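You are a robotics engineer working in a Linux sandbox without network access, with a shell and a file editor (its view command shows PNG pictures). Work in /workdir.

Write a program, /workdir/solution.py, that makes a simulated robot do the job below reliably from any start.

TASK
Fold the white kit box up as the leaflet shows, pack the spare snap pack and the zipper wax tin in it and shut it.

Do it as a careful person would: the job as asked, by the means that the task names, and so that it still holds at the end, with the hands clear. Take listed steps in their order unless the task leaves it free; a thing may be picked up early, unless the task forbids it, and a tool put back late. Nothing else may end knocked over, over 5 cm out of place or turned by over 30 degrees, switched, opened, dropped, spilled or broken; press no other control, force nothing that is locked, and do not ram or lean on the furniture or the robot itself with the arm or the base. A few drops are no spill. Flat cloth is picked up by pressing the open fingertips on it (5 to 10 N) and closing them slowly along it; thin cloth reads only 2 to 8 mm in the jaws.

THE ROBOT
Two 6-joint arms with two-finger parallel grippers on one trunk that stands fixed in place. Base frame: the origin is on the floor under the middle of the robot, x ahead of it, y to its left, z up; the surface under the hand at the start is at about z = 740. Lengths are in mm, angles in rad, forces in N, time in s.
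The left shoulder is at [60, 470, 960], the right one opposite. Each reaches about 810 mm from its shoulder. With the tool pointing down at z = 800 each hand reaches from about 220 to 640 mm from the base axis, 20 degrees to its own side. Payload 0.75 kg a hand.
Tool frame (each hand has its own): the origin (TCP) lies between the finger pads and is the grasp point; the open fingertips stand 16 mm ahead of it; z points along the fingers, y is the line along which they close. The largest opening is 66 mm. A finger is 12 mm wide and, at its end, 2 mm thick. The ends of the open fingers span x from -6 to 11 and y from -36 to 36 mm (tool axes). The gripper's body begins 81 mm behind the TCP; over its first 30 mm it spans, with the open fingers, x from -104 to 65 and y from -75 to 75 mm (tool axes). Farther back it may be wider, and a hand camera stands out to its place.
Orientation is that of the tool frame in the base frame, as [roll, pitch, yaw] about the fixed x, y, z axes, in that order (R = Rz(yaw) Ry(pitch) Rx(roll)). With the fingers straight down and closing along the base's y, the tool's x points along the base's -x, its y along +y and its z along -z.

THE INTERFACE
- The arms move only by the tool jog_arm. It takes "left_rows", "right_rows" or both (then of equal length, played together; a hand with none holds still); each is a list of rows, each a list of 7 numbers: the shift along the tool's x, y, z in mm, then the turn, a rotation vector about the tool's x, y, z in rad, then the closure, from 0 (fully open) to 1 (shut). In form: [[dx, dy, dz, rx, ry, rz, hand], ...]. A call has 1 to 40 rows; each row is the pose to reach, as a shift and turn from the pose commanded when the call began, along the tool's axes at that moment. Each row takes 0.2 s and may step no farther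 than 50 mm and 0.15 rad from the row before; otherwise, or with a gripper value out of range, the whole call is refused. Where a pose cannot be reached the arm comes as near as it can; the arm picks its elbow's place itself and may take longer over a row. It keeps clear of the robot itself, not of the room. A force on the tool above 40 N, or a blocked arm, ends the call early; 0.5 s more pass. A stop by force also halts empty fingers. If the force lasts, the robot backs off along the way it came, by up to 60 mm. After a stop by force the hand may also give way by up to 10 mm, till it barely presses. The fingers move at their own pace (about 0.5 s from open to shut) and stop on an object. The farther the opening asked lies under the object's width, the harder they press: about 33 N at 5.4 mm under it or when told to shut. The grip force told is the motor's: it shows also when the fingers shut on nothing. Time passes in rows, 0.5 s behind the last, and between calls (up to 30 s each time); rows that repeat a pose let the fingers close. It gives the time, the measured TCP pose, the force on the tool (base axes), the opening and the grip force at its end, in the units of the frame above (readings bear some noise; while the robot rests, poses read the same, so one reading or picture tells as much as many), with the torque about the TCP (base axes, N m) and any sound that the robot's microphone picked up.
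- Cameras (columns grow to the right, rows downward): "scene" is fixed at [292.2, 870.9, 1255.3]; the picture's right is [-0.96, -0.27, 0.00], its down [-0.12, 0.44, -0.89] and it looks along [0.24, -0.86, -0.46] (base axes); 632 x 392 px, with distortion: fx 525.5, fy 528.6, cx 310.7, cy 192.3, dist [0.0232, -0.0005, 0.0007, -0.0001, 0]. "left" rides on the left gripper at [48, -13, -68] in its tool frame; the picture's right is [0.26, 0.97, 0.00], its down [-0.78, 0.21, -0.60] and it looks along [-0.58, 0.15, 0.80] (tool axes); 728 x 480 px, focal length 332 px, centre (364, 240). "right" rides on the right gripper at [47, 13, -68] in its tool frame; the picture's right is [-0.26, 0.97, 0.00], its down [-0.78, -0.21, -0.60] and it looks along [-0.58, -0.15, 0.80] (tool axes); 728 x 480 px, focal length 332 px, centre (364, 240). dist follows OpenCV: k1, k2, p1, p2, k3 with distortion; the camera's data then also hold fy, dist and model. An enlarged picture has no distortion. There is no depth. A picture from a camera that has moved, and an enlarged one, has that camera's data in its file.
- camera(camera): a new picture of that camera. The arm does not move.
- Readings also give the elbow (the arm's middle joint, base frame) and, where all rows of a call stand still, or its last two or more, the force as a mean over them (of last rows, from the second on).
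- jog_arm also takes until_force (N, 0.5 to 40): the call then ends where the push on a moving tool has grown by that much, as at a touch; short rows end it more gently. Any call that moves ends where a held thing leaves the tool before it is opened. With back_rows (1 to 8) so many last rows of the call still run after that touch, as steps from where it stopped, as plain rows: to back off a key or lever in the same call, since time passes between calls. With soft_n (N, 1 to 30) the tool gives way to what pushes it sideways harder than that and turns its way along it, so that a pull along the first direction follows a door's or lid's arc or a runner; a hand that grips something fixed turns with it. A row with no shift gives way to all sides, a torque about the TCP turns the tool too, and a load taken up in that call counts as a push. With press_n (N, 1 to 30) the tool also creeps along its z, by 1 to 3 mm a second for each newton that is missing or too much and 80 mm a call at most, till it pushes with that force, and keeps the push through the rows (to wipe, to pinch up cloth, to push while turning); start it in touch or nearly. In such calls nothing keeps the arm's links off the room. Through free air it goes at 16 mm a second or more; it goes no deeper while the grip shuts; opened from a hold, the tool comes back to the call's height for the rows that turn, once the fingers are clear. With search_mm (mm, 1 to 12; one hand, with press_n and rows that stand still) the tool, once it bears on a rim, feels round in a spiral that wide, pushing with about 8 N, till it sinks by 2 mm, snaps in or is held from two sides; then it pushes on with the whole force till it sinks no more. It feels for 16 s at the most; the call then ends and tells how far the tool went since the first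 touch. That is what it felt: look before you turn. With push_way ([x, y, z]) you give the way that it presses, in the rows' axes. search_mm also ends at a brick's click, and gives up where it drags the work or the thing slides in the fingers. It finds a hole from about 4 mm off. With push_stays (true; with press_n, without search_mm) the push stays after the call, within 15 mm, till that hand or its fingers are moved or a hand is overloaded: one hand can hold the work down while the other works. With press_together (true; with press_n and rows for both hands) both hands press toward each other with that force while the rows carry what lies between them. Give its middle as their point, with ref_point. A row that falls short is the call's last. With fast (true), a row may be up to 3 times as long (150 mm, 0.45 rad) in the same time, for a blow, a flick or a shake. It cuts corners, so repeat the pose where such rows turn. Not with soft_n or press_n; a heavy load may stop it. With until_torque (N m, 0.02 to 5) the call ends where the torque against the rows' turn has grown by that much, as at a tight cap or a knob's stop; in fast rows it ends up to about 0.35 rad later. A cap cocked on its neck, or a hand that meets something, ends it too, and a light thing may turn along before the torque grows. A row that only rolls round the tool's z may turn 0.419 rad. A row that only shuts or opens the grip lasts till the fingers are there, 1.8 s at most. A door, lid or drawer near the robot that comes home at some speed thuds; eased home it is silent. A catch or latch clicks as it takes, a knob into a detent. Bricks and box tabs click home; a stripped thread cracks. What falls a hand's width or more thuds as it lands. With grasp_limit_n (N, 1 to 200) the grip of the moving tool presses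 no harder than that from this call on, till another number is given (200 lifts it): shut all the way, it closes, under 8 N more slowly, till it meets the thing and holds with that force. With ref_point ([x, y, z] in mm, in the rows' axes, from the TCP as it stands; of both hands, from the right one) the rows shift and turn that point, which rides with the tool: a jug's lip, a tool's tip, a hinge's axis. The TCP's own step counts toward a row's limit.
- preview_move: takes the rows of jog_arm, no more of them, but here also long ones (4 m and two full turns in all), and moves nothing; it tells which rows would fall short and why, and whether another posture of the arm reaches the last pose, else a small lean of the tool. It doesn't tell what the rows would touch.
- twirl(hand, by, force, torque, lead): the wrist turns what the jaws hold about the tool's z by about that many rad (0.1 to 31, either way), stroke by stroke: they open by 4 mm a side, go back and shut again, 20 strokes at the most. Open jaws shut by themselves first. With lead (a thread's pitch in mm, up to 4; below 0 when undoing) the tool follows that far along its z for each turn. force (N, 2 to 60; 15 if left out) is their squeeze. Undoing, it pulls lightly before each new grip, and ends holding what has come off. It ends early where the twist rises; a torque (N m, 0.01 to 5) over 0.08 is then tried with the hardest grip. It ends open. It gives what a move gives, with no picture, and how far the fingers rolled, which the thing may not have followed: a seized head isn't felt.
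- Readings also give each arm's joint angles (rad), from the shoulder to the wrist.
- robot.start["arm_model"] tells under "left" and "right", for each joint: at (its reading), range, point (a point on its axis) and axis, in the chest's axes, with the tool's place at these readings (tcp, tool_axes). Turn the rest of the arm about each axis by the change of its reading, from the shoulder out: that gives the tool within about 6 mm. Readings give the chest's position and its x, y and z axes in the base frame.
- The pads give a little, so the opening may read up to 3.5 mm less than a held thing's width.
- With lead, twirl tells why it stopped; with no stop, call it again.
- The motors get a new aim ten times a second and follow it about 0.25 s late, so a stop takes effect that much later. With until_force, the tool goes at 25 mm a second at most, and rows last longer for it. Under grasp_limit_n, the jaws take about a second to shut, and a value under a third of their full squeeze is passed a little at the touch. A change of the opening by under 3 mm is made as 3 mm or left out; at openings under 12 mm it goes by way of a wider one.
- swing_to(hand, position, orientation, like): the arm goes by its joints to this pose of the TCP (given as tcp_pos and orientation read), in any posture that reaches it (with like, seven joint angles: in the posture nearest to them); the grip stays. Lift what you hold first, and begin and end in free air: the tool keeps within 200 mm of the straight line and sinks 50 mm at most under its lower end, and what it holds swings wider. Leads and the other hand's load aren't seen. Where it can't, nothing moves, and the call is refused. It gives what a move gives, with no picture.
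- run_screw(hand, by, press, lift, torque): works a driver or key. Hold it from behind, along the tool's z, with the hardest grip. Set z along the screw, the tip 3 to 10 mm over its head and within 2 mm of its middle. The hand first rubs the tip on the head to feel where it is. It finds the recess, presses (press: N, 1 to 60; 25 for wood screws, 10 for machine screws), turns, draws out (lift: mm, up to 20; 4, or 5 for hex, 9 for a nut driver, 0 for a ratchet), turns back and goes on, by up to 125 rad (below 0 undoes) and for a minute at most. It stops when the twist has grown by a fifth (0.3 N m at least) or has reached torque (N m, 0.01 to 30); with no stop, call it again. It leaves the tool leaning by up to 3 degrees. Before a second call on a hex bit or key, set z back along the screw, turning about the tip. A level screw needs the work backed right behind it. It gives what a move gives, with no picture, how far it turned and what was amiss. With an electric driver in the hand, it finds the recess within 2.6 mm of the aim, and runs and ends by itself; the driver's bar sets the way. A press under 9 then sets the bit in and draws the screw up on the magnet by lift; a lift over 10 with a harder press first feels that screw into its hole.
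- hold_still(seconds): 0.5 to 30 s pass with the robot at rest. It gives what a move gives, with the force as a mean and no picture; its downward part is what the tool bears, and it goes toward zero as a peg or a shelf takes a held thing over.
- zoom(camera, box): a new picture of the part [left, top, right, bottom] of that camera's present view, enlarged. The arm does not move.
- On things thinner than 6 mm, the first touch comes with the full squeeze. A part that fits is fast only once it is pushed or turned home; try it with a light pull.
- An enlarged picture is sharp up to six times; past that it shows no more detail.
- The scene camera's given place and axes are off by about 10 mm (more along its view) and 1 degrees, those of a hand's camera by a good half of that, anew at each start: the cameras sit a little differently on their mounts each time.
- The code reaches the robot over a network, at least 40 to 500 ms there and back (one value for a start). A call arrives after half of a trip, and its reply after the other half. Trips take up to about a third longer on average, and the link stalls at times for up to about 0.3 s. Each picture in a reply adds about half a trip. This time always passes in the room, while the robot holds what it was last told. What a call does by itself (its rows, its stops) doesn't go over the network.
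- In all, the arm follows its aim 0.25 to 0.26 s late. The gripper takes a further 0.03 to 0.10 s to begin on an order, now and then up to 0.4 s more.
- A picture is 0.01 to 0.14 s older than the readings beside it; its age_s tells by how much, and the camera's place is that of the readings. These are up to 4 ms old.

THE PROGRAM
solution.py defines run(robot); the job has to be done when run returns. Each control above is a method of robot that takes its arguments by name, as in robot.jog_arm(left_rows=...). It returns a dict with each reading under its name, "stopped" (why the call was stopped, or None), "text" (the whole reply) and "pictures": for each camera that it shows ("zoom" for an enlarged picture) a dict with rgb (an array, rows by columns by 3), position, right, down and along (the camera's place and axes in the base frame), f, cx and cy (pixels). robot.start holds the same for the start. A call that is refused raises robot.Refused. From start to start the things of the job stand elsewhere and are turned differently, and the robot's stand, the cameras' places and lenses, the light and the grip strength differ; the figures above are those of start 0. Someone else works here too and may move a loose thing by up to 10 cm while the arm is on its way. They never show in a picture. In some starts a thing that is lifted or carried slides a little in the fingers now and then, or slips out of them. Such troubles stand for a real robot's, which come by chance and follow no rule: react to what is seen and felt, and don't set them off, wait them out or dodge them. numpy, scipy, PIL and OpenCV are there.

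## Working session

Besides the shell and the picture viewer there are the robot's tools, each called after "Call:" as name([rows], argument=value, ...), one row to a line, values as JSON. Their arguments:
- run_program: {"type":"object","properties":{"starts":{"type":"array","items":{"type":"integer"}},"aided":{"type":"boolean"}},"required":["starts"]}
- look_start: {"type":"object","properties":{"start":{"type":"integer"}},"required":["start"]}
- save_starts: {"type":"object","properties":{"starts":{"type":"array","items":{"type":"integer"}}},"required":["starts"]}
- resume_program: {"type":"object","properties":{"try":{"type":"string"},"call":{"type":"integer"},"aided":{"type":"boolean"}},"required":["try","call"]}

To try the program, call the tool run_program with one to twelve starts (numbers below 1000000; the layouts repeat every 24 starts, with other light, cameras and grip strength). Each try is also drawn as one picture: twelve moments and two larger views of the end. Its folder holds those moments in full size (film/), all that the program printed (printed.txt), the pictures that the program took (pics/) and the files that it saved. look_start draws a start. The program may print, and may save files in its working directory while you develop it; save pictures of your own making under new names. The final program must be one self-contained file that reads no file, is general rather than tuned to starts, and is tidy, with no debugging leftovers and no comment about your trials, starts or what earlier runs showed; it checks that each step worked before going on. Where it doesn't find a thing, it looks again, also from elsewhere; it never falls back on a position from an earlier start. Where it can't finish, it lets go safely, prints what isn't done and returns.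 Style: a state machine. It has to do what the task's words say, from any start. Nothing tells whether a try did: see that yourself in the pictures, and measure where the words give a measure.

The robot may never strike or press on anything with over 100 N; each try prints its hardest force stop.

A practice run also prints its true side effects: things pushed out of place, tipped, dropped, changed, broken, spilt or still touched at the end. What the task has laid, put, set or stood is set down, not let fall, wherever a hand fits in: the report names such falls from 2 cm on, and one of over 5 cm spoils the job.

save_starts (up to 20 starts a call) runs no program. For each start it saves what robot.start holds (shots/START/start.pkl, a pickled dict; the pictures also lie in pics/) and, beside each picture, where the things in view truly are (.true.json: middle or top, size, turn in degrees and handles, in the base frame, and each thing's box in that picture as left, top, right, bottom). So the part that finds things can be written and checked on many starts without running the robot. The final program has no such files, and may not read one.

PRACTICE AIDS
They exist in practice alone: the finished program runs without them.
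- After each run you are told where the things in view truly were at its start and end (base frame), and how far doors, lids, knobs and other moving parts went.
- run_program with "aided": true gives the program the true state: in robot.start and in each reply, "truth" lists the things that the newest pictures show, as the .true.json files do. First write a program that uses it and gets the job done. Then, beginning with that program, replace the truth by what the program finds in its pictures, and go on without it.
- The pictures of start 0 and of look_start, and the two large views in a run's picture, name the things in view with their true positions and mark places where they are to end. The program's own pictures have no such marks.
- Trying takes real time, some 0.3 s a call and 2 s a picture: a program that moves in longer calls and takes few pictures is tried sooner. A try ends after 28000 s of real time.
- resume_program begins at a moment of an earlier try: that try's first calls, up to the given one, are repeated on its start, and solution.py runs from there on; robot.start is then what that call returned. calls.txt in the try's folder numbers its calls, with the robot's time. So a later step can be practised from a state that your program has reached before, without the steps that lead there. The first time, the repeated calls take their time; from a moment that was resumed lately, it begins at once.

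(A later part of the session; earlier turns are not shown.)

View /workdir/pics/m.png

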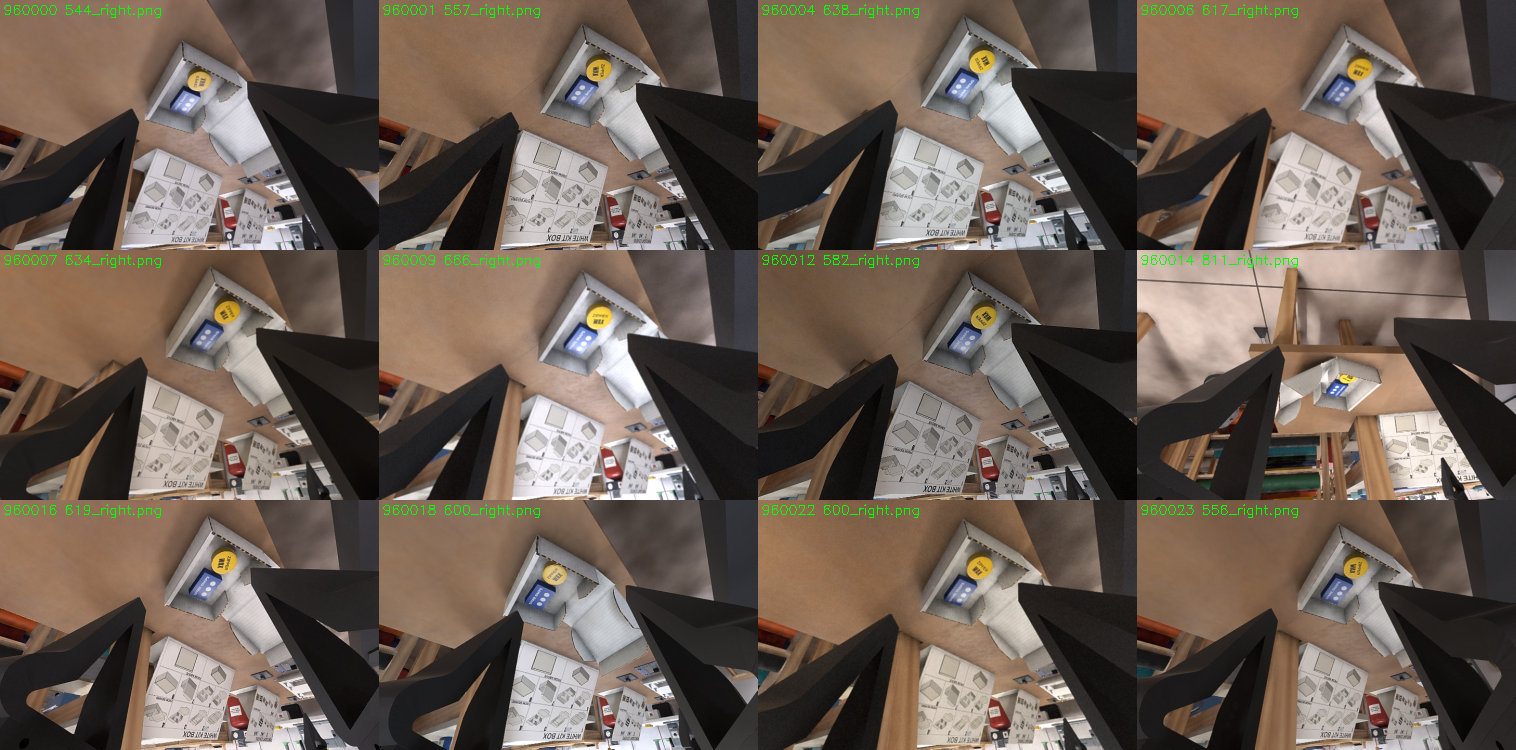

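```bash
cd /workdir && cmp solution.py keep/solution_098.py && echo same && wc -l solution.py && ls && ls runs | tail -30
```

```text
same
2335 solution.py
a1.py
a2.py
brief.py
build.py
dev.sh
ds.py
e.py
ed.py
fit0.py
fit1.py
fit2.py
fit3.py
fits.pkl
flaps.pkl
geo0.py
geo1.py
inc.py
inside.py
keep
lg.sh
lk.py
mc.sh
mean.npy
mock.py
mockall.sh
mont.py
off.py
pics
plan.py
rooms.pkl
runs
scenes.pkl
shots
solution.py
src
start0
t1.py
t10.py
t11.py
t12.py
t13.py
t14.py
t15.py
t16.py
t17.py
t18.py
t19.py
t2.py
t20.py
t21.py
t22.py
t23.py
t24.py
t25.py
t26.py
t27.py
t28.py
t29.py
t3.py
t30.py
t31.py
t32.py
t33.py
t34.py
t35.py
t36.py
t37.py
t38.py
t39.py
t4.py
t40.py
t41.py
t42.py
t43.py
t44.py
t45.py
t46.py
t47.py
t48.py
t49.py
t5.py
t50.py
t51.py
t52.py
t53.py
t54.py
t55.py
t56.py
t57.py
t58.py
t59.py
t6.py
t60.py
t61.py
t62.py
t63.py
t64.py
t7.py
t8.py
t9.py
tk.sh
top.py
091_start720001
092_start720002
092_start720003
092_start720005
092_start720008
092_start720010
092_start720011
092_start720013
092_start720014
092_start720015
092_start720017
092_start720019
092_start720020
093_start720014
094_start720019
095_start720019
096_start720005
097_start720015
098_start960000
098_start960001
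098_start960004
098_start960006
098_start960007
098_start960009
098_start960012
098_start960014
098_start960016
098_start960018
098_start960022
098_start960023
```

Call:
run_program(starts=[840002,840003,840005,840008,840010,840011,840013,840015,840017,840019,840020,840021])

```text
start 840002: the program ran to its end; ended at 1302 s after 608 calls; force stops 0; side effects: none; picture: runs/099_start840002/film.png
truly, at the start (base frame, mm): white kit box middle [448.0, 65.0, 741.0], turned 35.0 degrees; spare snap pack middle [404.0, -247.0, 749.0], turned 80.0 degrees; white kit box inside top [447.0, 66.0, 743.0], turned 35.0 degrees; zipper wax tin middle [316.0, -220.0, 749.0], turned -74.0 degrees; white kit box left back ear middle [302.0, 75.0, 741.0], turned to 0.0 degrees (shut 90.0, open 0.0); white kit box left lid wing middle [258.0, 159.0, 741.0], turned to 0.0 degrees (shut 90.0, open 0.0); white kit box left side middle [355.0, -1.0, 741.0], turned to 0.0 degrees (shut 90.0, open 0.0); white kit box back wall middle [394.0, 142.0, 741.0], turned to -0.0 degrees (shut 90.0, open 0.0); white kit box lid middle [343.0, 215.0, 741.0], turned to 0.0 degrees (shut 90.0, open 0.0); white kit box left front ear middle [408.0, -76.0, 741.0], turned to -0.0 degrees (shut 90.0, open 0.0); white kit box lid flap middle [295.0, 284.0, 741.0], turned to 0.0 degrees (shut 90.0, open 0.0); white kit box right lid wing middle [426.0, 276.0, 741.0], turned to 0.0 degrees (shut 90.0, open 0.0); white kit box right back ear middle [489.0, 206.0, 741.0], turned to 0.0 degrees (shut 90.0, open 0.0); white kit box front wall middle [502.0, -13.0, 741.0], turned to -0.0 degrees (shut 90.0, open 0.0); white kit box inner wall middle [538.0, -63.0, 741.0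], turned to -0.0 degrees (shut 90.0, open 0.0); white kit box wall top middle [520.0, -38.0, 741.0], turned to -0.0 degrees (shut 90.0, open 0.0)
truly, at the end (base frame, mm): white kit box middle [393.0, -68.0, 741.0], turned 21.0 degrees; white kit box wall top middle [416.0, -127.0, 797.0], turned to 89.7 degrees (shut 90.0, open 0.0); white kit box left front ear middle [363.0, -148.0, 769.0], turned to 89.6 degrees (shut 90.0, open 0.0); white kit box front wall middle [418.0, -130.0, 769.0], turned to 89.5 degrees (shut 90.0, open 0.0); white kit box left side middle [313.0, -100.0, 769.0], turned to 90.3 degrees (shut 90.0, open 0.0); white kit box left lid wing middle [318.0, -92.0, 773.0], turned to 98.7 degrees (shut 90.0, open 0.0); white kit box inner wall middle [415.0, -124.0, 769.0], turned to 89.5 degrees (shut 90.0, open 0.0); white kit box lid flap middle [413.0, -119.0, 767.0], turned to 84.8 degrees (shut 90.0, open 0.0); white kit box lid middle [391.0, -62.0, 793.0], turned to 95.0 degrees (shut 90.0, open 0.0); white kit box right front ear middle [469.0, -106.0, 769.0], turned to 89.6 degrees (shut 90.0, open 0.0); white kit box back wall middle [368.0, -5.0, 769.0], turned to 88.0 degrees (shut 90.0, open 0.0); white kit box right back ear middle [424.0, 11.0, 769.0], turned to 91.6 degrees (shut 90.0, open 0.0); white kit box right lid wing middle [465.0, -34.0, 773.0], turned to 96.8 degrees (shut 90.0, open 0.0); white kit box right side middle [474.0, -36.0, 769.0], turned to 89.9 degrees (shut 90.0, open 0.0); kit box leaflet middle [729.0, 230.0, 873.0], turned -90.0 degrees
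truly, parts that move: white kit box left back ear turns from 90 (shut) to 0 (open) degrees: 0 at the start, -49.9 to 160.1 on the way, 91.8 at the end; white kit box left lid wing turns from 90 (shut) to 0 (open) degrees: 0 at the start, 0 to 167.7 on the way, 98.7 at the end; white kit box left side turns from 90 (shut) to 0 (open) degrees: 0 at the start, 0 to 152.4 on the way, 90.3 at the end; white kit box back wall turns from 90 (shut) to 0 (open) degrees: -0 at the start, -3 to 90.5 on the way, 88 at the end; white kit box lid turns from 90 (shut) to 0 (open) degrees: 0 at the start, -0.1 to 95 on the way, 95 at the end; white kit box left front ear turns from 90 (shut) to 0 (open) degrees: -0 at the start, -50 to 160.9 on the way, 89.6 at the end; white kit box lid flap turns from 90 (shut) to 0 (open) degrees: 0 at the start, 0 to 108 on the way, 84.8 at the end; white kit box right lid wing turns from 90 (shut) to 0 (open) degrees: 0 at the start, 0 to 165 on the way, 96.8 at the end
The box is folded, packed and shut.

start 840003: the program ran to its end; ended at 1148 s after 583 calls; force stops 0; side effects: none; picture: runs/099_start840003/film.png
truly, at the start (base frame, mm): white kit box middle [427.0, 3.0, 741.0], turned -2.0 degrees; spare snap pack middle [462.0, -292.0, 749.0], turned 83.0 degrees; white kit box inside top [427.0, 5.0, 743.0], turned -2.0 degrees; zipper wax tin middle [380.0, -239.0, 749.0], turned -59.0 degrees; white kit box left back ear middle [316.0, 99.0, 741.0], turned to 0.0 degrees (shut 90.0, open 0.0); white kit box left side middle [313.0, 7.0, 741.0], turned to 0.0 degrees (shut 90.0, open 0.0); white kit box back wall middle [430.0, 97.0, 741.0], turned to -0.0 degrees (shut 90.0, open 0.0); white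 kit box inner wall middle [422.0, -153.0, 741.0], turned to -0.0 degrees (shut 90.0, open 0.0); white kit box left lid wing middle [331.0, 192.0, 741.0], turned to 0.0 degrees (shut 90.0, open 0.0); white kit box lid middle [433.0, 186.0, 741.0], turned to 0.0 degrees (shut 90.0, open 0.0); white kit box left front ear middle [310.0, -86.0, 741.0], turned to -0.0 degrees (shut 90.0, open 0.0); white kit box wall top middle [423.0, -122.0, 741.0], turned to -0.0 degrees (shut 90.0, open 0.0); white kit box front wall middle [424.0, -91.0, 741.0], turned to -0.0 degrees (shut 90.0, open 0.0); white kit box right back ear middle [544.0, 92.0, 741.0], turned to 0.0 degrees (shut 90.0, open 0.0); white kit box right side middle [541.0, -1.0, 741.0], turned to 0.0 degrees (shut 90.0, open 0.0); white kit box lid flap middle [436.0, 270.0, 741.0], turned to 0.0 degrees (shut 90.0, open 0.0)
truly, at the end (base frame, mm): white kit box middle [398.0, -74.0, 741.0], turned 21.0 degrees; zipper wax tin middle [361.0, -83.0, 752.0], turned -30.0 degrees; white kit box wall top middle [421.0, -133.0, 797.0], turned to 80.9 degrees (shut 90.0, open 0.0); white kit box left lid wing middle [322.0, -99.0, 777.0], turned to 94.8 degrees (shut 90.0, open 0.0); white kit box left side middle [317.0, -105.0, 769.0], turned to 89.7 degrees (shut 90.0, open 0.0); white kit box lid flap middle [418.0, -125.0, 775.0], turned to 88.2 degrees (shut 90.0, open 0.0); white kit box front wall middle [422.0, -136.0, 769.0], turned to 89.6 degrees (shut 90.0, open 0.0); white kit box inner wall middle [419.0, -130.0, 770.0], turned to 98.3 degrees (shut 90.0, open 0.0); white kit box lid middle [396.0, -67.0, 797.0], turned to 91.5 degrees (shut 90.0, open 0.0); white kit box back wall middle [374.0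, -11.0, 769.0], turned to 87.7 degrees (shut 90.0, open 0.0); white kit box right side middle [479.0, -43.0, 769.0], turned to 90.4 degrees (shut 90.0, open 0.0); kit box leaflet middle [712.0, 212.0, 873.0], turned -88.0 degrees; blue window panel middle [385.0, 565.0, 753.0], turned -90.0 degrees
truly, parts that move: white kit box left back ear turns from 90 (shut) to 0 (open) degrees: 0 at the start, -27.9 to 165.6 on the way, 89.5 at the end; white kit box left side turns from 90 (shut) to 0 (open) degrees: 0 at the start, 0 to 146.9 on the way, 89.7 at the end; white kit box back wall turns from 90 (shut) to 0 (open) degrees: -0 at the start, -3.4 to 90.6 on the way, 87.7 at the end; white kit box inner wall turns from 90 (shut) to 0 (open) degrees: -0 at the start, -0 to 100.7 on the way, 98.3 at the end; white kit box left lid wing turns from 90 (shut) to 0 (open) degrees: 0 at the start, 0 to 163.8 on the way, 94.8 at the end; white kit box lid turns from 90 (shut) to 0 (open) degrees: 0 at the start, 0 to 91.5 on the way, 91.5 at the end; white kit box left front ear turns from 90 (shut) to 0 (open) degrees: -0 at the start, -27.9 to 162 on the way, 89.6 at the end; white kit box wall top turns from 90 (shut) to 0 (open) degrees: -0 at the start, -0 to 97.4 on the way, 80.9 at the end
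The box is folded, packed and shut.

start 840005: the program ran to its end; ended at 1198 s after 567 calls; force stops 0; side effects: none; picture: runs/099_start840005/film.png
truly, at the start (base frame, mm): white kit box middle [453.0, -7.0, 741.0], turned 18.0 degrees; spare snap pack middle [487.0, -234.0, 749.0], turned 82.0 degrees; white kit box inside top [453.0, -5.0, 743.0], turned 18.0 degrees; zipper wax tin middle [332.0, -231.0, 749.0], turned -173.0 degrees; white kit box left back ear middle [316.0, 45.0, 741.0], turned to 0.0 degrees (shut 90.0, open 0.0); white kit box left side middle [345.0, -43.0, 741.0], turned to 0.0 degrees (shut 90.0, open 0.0); white kit box back wall middle [423.0, 82.0, 741.0], turned to -0.0 degrees (shut 90.0, open 0.0); white kit box left lid wing middle [297.0, 137.0, 741.0], turned to 0.0 degrees (shut 90.0, open 0.0); white kit box lid middle [395.0, 167.0, 741.0], turned to 0.0 degrees (shut 90.0, open 0.0); white kit box left front ear middle [374.0, -131.0, 741.0], turned to -0.0 degrees (shut 90.0, open 0.0); white kit box front wall middle [483.0, -97.0, 741.0], turned to -0.0 degrees (shut 90.0, open 0.0); white kit box right back ear middle [532.0, 117.0, 741.0], turned to 0.0 degrees (shut 90.0, open 0.0); white kit box right side middle [561.0, 29.0, 741.0], turned to 0.0 degrees (shut 90.0, open 0.0); white kit box wall top middle [493.0, -126.0, 741.0], turned to -0.0 degrees (shut 90.0, open 0.0); white kit box lid flap middle [368.0, 247.0, 741.0], turned to 0.0 degrees (shut 90.0, open 0.0); white kit box right lid wing middle [491.0, 202.0, 741.0], turned to 0.0 degrees (shut 90.0, open 0.0)
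truly, at the end (base frame, mm): white kit box middle [387.0, -60.0, 741.0], turned 21.0 degrees; white kit box wall top middle [410.0, -119.0, 797.0], turned to 89.7 degrees (shut 90.0, open 0.0); white kit box left front ear middle [357.0, -140.0, 769.0], turned to 89.6 degrees (shut 90.0, open 0.0); white kit box front wall middle [411.0, -122.0, 769.0], turned to 89.5 degrees (shut 90.0, open 0.0); white kit box left side middle [307.0, -91.0, 769.0], turned to 89.8 degrees (shut 90.0, open 0.0); white kit box left lid wing middle [311.0, -83.0, 773.0], turned to 97.4 degrees (shut 90.0, open 0.0); white kit box inner wall middle [409.0, -116.0, 769.0], turned to 89.6 degrees (shut 90.0, open 0.0); white kit box lid flap middle [407.0, -111.0, 767.0], turned to 84.6 degrees (shut 90.0, open 0.0); white kit box lid middle [385.0, -53.0, 793.0], turned to 95.1 degrees (shut 90.0, open 0.0); white kit box right front ear middle [463.0, -99.0, 769.0], turned to 89.6 degrees (shut 90.0, open 0.0); white kit box back wall middle [363.0, 3.0, 769.0], turned to 87.9 degrees (shut 90.0, open 0.0); white kit box right back ear middle [418.0, 20.0, 769.0], turned to 89.5 degrees (shut 90.0, open 0.0); white kit box right lid wing middle [461.0, -27.0, 773.0], turned to 94.7 degrees (shut 90.0, open 0.0); white kit box right side middle [468.0, -29.0, 769.0], turned to 90.6 degrees (shut 90.0, open 0.0); blue window panel middle [385.0, 565.0, 753.0], turned -90.0 degrees; kit box leaflet middle [727.0, 185.0, 873.0], turned -90.0 degrees
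truly, parts that move: white kit box left back ear turns from 90 (shut) to 0 (open) degrees: 0 at the start, -30.8 to 161.6 on the way, 93.1 at the end; white kit box left side turns from 90 (shut) to 0 (open) degrees: 0 at the start, 0 to 147.6 on the way, 89.8 at the end; white kit box back wall turns from 90 (shut) to 0 (open) degrees: -0 at the start, -2.1 to 90.5 on the way, 87.9 at the end; white kit box left lid wing turns from 90 (shut) to 0 (open) degrees: 0 at the start, 0 to 166.2 on the way, 97.4 at the end; white kit box lid turns from 90 (shut) to 0 (open) degrees: 0 at the start, -0.1 to 95.2 on the way, 95.1 at the end; white kit box left front ear turns from 90 (shut) to 0 (open) degrees: -0 at the start, -30.8 to 157.8 on the way, 89.6 at the end; white kit box front wall turns from 90 (shut) to 0 (open) degrees: -0 at the start, -0.4 to 90.4 on the way, 89.5 at the end; white kit box right back ear turns from 90 (shut) to 0 (open) degrees: 0 at the start, -63 to 159.4 on the way, 89.5 at the end
The box is folded, packed and shut.

start 840008: the program ran to its end; ended at 1492 s after 680 calls; force stops 0; side effects: none; picture: runs/099_start840008/film.png
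truly, at the start (base frame, mm): white kit box middle [432.0, -19.0, 741.0], turned 21.0 degrees; spare snap pack middle [602.0, -225.0, 749.0], turned -41.0 degrees; white kit box inside top [431.0, -18.0, 743.0], turned 21.0 degrees; zipper wax tin middle [359.0, -261.0, 749.0], turned 1.0 degrees; white kit box left back ear middle [292.0, 26.0, 741.0], turned to 0.0 degrees (shut 90.0, open 0.0); white kit box left lid wing middle [269.0, 117.0, 741.0], turned to 0.0 degrees (shut 90.0, open 0.0); white kit box left side middle [326.0, -61.0, 741.0], turned to 0.0 degrees (shut 90.0, open 0.0); white kit box back wall middle [398.0, 69.0, 741.0], turned to -0.0 degrees (shut 90.0, open 0.0); white kit box inner wall middle [488.0, -164.0, 741.0], turned to -0.0 degrees (shut 90.0, open 0.0); white kit box lid middle [366.0, 152.0, 741.0], turned to 0.0 degrees (shut 90.0, open 0.0); white kit box wall top middle [477.0, -136.0, 741.0], turned to -0.0 degrees (shut 90.0, open 0.0); white kit box left front ear middle [359.0, -147.0, 741.0], turned to -0.0 degrees (shut 90.0, open 0.0); white kit box lid flap middle [335.0, 230.0, 741.0], turned to 0.0 degrees (shut 90.0, open 0.0); white kit box front wall middle [466.0, -107.0, 741.0], turned to -0.0 degrees (shut 90.0, open 0.0); white kit box right lid wing middle [460.0, 191.0, 741.0], turned to 0.0 degrees (shut 90.0, open 0.0); white kit box right back ear middle [505.0, 108.0, 741.0], turned to 0.0 degrees (shut 90.0, open 0.0)
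truly, at the end (base frame, mm): white kit box middle [400.0, -73.0, 741.0], turned 27.0 degrees; white kit box wall top middle [429.0, -130.0, 797.0], turned to 90.0 degrees (shut 90.0, open 0.0); white kit box left side middle [323.0, -113.0, 769.0], turned to 90.3 degrees (shut 90.0, open 0.0); white kit box left lid wing middle [327.0, -105.0, 773.0], turned to 97.4 degrees (shut 90.0, open 0.0); white kit box front wall middle [431.0, -133.0, 769.0], turned to 89.5 degrees (shut 90.0, open 0.0); white kit box lid middle [397.0, -67.0, 793.0], turned to 95.2 degrees (shut 90.0, open 0.0); white kit box inner wall middle [427.0, -126.0, 769.0], turned to 89.2 degrees (shut 90.0, open 0.0); white kit box lid flap middle [425.0, -122.0, 767.0], turned to 84.6 degrees (shut 90.0, open 0.0); white kit box back wall middle [369.0, -13.0, 769.0], turned to 87.9 degrees (shut 90.0, open 0.0); white kit box right side middle [476.0, -34.0, 769.0], turned to 90.5 degrees (shut 90.0, open 0.0); kit box leaflet middle [714.0, 173.0, 873.0], turned -88.0 degrees; blue window panel middle [385.0, 565.0, 753.0], turned -90.0 degrees
truly, parts that move: white kit box left back ear turns from 90 (shut) to 0 (open) degrees: 0 at the start, -51.6 to 159.8 on the way, 89.5 at the end; white kit box left lid wing turns from 90 (shut) to 0 (open) degrees: 0 at the start, 0 to 166.5 on the way, 97.4 at the end; white kit box left side turns from 90 (shut) to 0 (open) degrees: 0 at the start, 0 to 152.9 on the way, 90.3 at the end; white kit box back wall turns from 90 (shut) to 0 (open) degrees: -0 at the start, -4.3 to 90.5 on the way, 87.9 at the end; white kit box inner wall turns from 90 (shut) to 0 (open) degrees: -0 at the start, -1.3 to 100.5 on the way, 89.2 at the end; white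 kit box lid turns from 90 (shut) to 0 (open) degrees: 0 at the start, -0.9 to 95.2 on the way, 95.2 at the end; white kit box wall top turns from 90 (shut) to 0 (open) degrees: -0 at the start, -1.5 to 97.9 on the way, 90 at the end; white kit box left front ear turns from 90 (shut) to 0 (open) degrees: -0 at the start, -51.6 to 157.9 on the way, 89.6 at the end
The box is folded, packed and shut.

start 840010: the program ran to its end; ended at 1092 s after 553 calls; force stops 0; side effects: none; picture: runs/099_start840010/film.png
truly, at the start (base frame, mm): white kit box middle [435.0, 42.0, 741.0], turned 2.0 degrees; spare snap pack middle [668.0, -241.0, 749.0], turned -91.0 degrees; white kit box inside top [435.0, 44.0, 743.0], turned 2.0 degrees; zipper wax tin middle [519.0, -252.0, 749.0], turned 139.0 degrees; white kit box left side middle [321.0, 38.0, 741.0], turned to -0.0 degrees (shut 90.0, open 0.0); white kit box left back ear middle [318.0, 130.0, 741.0], turned to 0.0 degrees (shut 90.0, open 0.0); white kit box left front ear middle [325.0, -55.0, 741.0], turned to -0.0 degrees (shut 90.0, open 0.0); white kit box back wall middle [431.0, 136.0, 741.0], turned to -0.0 degrees (shut 90.0, open 0.0); white kit box front wall middle [439.0, -52.0, 741.0], turned to -0.0 degrees (shut 90.0, open 0.0); white kit box wall top middle [440.0, -83.0, 741.0], turned to -0.0 degrees (shut 90.0, open 0.0); white kit box left lid wing middle [325.0, 224.0, 741.0], turned to 0.0 degrees (shut 90.0, open 0.0); white kit box inner wall middle [442.0, -113.0, 741.0], turned to -0.0 degrees (shut 90.0, open 0.0); white kit box lid middle [428.0, 225.0, 741.0], turned to 0.0 degrees (shut 90.0, open 0.0); white kit box right side middle [549.0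, 47.0, 741.0], turned to 0.0 degrees (shut 90.0, open 0.0); white kit box right back ear middle [545.0, 139.0, 741.0], turned to 0.0 degrees (shut 90.0, open 0.0); white kit box right front ear middle [553.0, -46.0, 741.0], turned to -0.0 degrees (shut 90.0, open 0.0)
truly, at the end (base frame, mm): white kit box middle [439.0, -65.0, 741.0], turned 22.0 degrees; white kit box wall top middle [463.0, -124.0, 797.0], turned to 88.9 degrees (shut 90.0, open 0.0); white kit box left side middle [358.0, -97.0, 769.0], turned to 89.8 degrees (shut 90.0, open 0.0); white kit box left lid wing middle [362.0, -90.0, 773.0], turned to 93.4 degrees (shut 90.0, open 0.0); white kit box front wall middle [464.0, -127.0, 769.0], turned to 89.5 degrees (shut 90.0, open 0.0); white kit box inner wall middle [461.0, -120.0, 770.0], turned to 90.4 degrees (shut 90.0, open 0.0); white kit box lid middle [436.0, -58.0, 793.0], turned to 95.2 degrees (shut 90.0, open 0.0); white kit box lid flap middle [459.0, -116.0, 767.0], turned to 84.6 degrees (shut 90.0, open 0.0); white kit box back wall middle [414.0, -2.0, 769.0], turned to 87.9 degrees (shut 90.0, open 0.0); white kit box right side middle [519.0, -33.0, 769.0], turned to 90.3 degrees (shut 90.0, open 0.0)
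truly, parts that move: white kit box left side turns from 90 (shut) to 0 (open) degrees: -0 at the start, -0 to 148.3 on the way, 89.8 at the end; white kit box left back ear turns from 90 (shut) to 0 (open) degrees: 0 at the start, -33.5 to 159.8 on the way, 89.5 at the end; white kit box left front ear turns from 90 (shut) to 0 (open) degrees: -0 at the start, -33.5 to 161.5 on the way, 89.6 at the end; white kit box back wall turns from 90 (shut) to 0 (open) degrees: -0 at the start, -5.1 to 90.5 on the way, 87.9 at the end; white kit box front wall turns from 90 (shut) to 0 (open) degrees: -0 at the start, -0.1 to 90.5 on the way, 89.5 at the end; white kit box wall top turns from 90 (shut) to 0 (open) degrees: -0 at the start, -0 to 97.9 on the way, 88.9 at the end; white kit box left lid wing turns from 90 (shut) to 0 (open) degrees: 0 at the start, 0 to 160.5 on the way, 93.4 at the end; white kit box inner wall turns from 90 (shut) to 0 (open) degrees: -0 at the start, -0 to 100.7 on the way, 90.4 at the end
The box is folded, packed and shut.

start 840011: the program ran to its end; ended at 1101 s after 555 calls; force stops 0; side effects: none; picture: runs/099_start840011/film.png
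truly, at the start (base frame, mm): white kit box middle [400.0, 32.0, 741.0], turned -29.0 degrees; spare snap pack middle [554.0, -212.0, 749.0], turned -9.0 degrees; white kit box inside top [401.0, 34.0, 743.0], turned -29.0 degrees; zipper wax tin middle [381.0, -226.0, 749.0], turned -29.0 degrees; white kit box left side middle [300.0, 88.0, 741.0], turned to -0.0 degrees (shut 90.0, open 0.0); white kit box left back ear middle [346.0, 169.0, 741.0], turned to 0.0 degrees (shut 90.0, open 0.0); white kit box back wall middle [446.0, 114.0, 741.0], turned to -0.0 degrees (shut 90.0, open 0.0); white kit box left front ear middle [255.0, 8.0, 741.0], turned to -0.0 degrees (shut 90.0, open 0.0); white kit box front wall middle [354.0, -50.0, 741.0], turned to -0.0 degrees (shut 90.0, open 0.0); white kit box left lid wing middle [402.0, 245.0, 741.0], turned to 0.0 degrees (shut 90.0, open 0.0); white kit box wall top middle [338.0, -77.0, 741.0], turned to -0.0 degrees (shut 90.0, open 0.0); white kit box lid middle [490.0, 192.0, 741.0], turned to 0.0 degrees (shut 90.0, open 0.0); white kit box right side middle [499.0, -24.0, 741.0], turned to 0.0 degrees (shut 90.0, open 0.0); white kit box inner wall middle [323.0, -103.0, 741.0], turned to -0.0 degrees (shut 90.0, open 0.0); white kit box right back ear middle [545.0, 57.0, 741.0], turned to 0.0 degrees (shut 90.0, open 0.0); white kit box right front ear middle [454.0, -104.0, 741.0], turned to -0.0 degrees (shut 90.0, open 0.0)
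truly, at the end (base frame, mm): white kit box middle [392.0, -66.0, 741.0], turned 19.0 degrees; white kit box wall top middle [413.0, -126.0, 797.0], turned to 89.7 degrees (shut 90.0, open 0.0); white kit box left front ear middle [359.0, -145.0, 769.0], turned to 89.6 degrees (shut 90.0, open 0.0); white kit box left side middle [311.0, -95.0, 769.0], turned to 90.2 degrees (shut 90.0, open 0.0); white kit box left lid wing middle [315.0, -87.0, 773.0], turned to 97.1 degrees (shut 90.0, open 0.0); white kit box front wall middle [414.0, -130.0, 769.0], turned to 89.5 degrees (shut 90.0, open 0.0); white kit box inner wall middle [412.0, -123.0, 769.0], turned to 89.6 degrees (shut 90.0, open 0.0); white kit box lid flap middle [410.0, -118.0, 767.0], turned to 84.6 degrees (shut 90.0, open 0.0); white kit box lid middle [390.0, -60.0, 793.0], turned to 95.2 degrees (shut 90.0, open 0.0); white kit box right front ear middle [467.0, -108.0, 769.0], turned to 89.6 degrees (shut 90.0, open 0.0); white kit box back wall middle [370.0, -2.0, 769.0], turned to 87.9 degrees (shut 90.0, open 0.0); white kit box right back ear middle [426.0, 12.0, 769.0], turned to 89.5 degrees (shut 90.0, open 0.0); white kit box right lid wing middle [467.0, -35.0, 773.0], turned to 93.7 degrees (shut 90.0, open 0.0); white kit box right side middle [474.0, -38.0, 769.0], turned to 89.8 degrees (shut 90.0, open 0.0); kit box leaflet middle [716.0, 246.0, 873.0], turned -86.0 degrees
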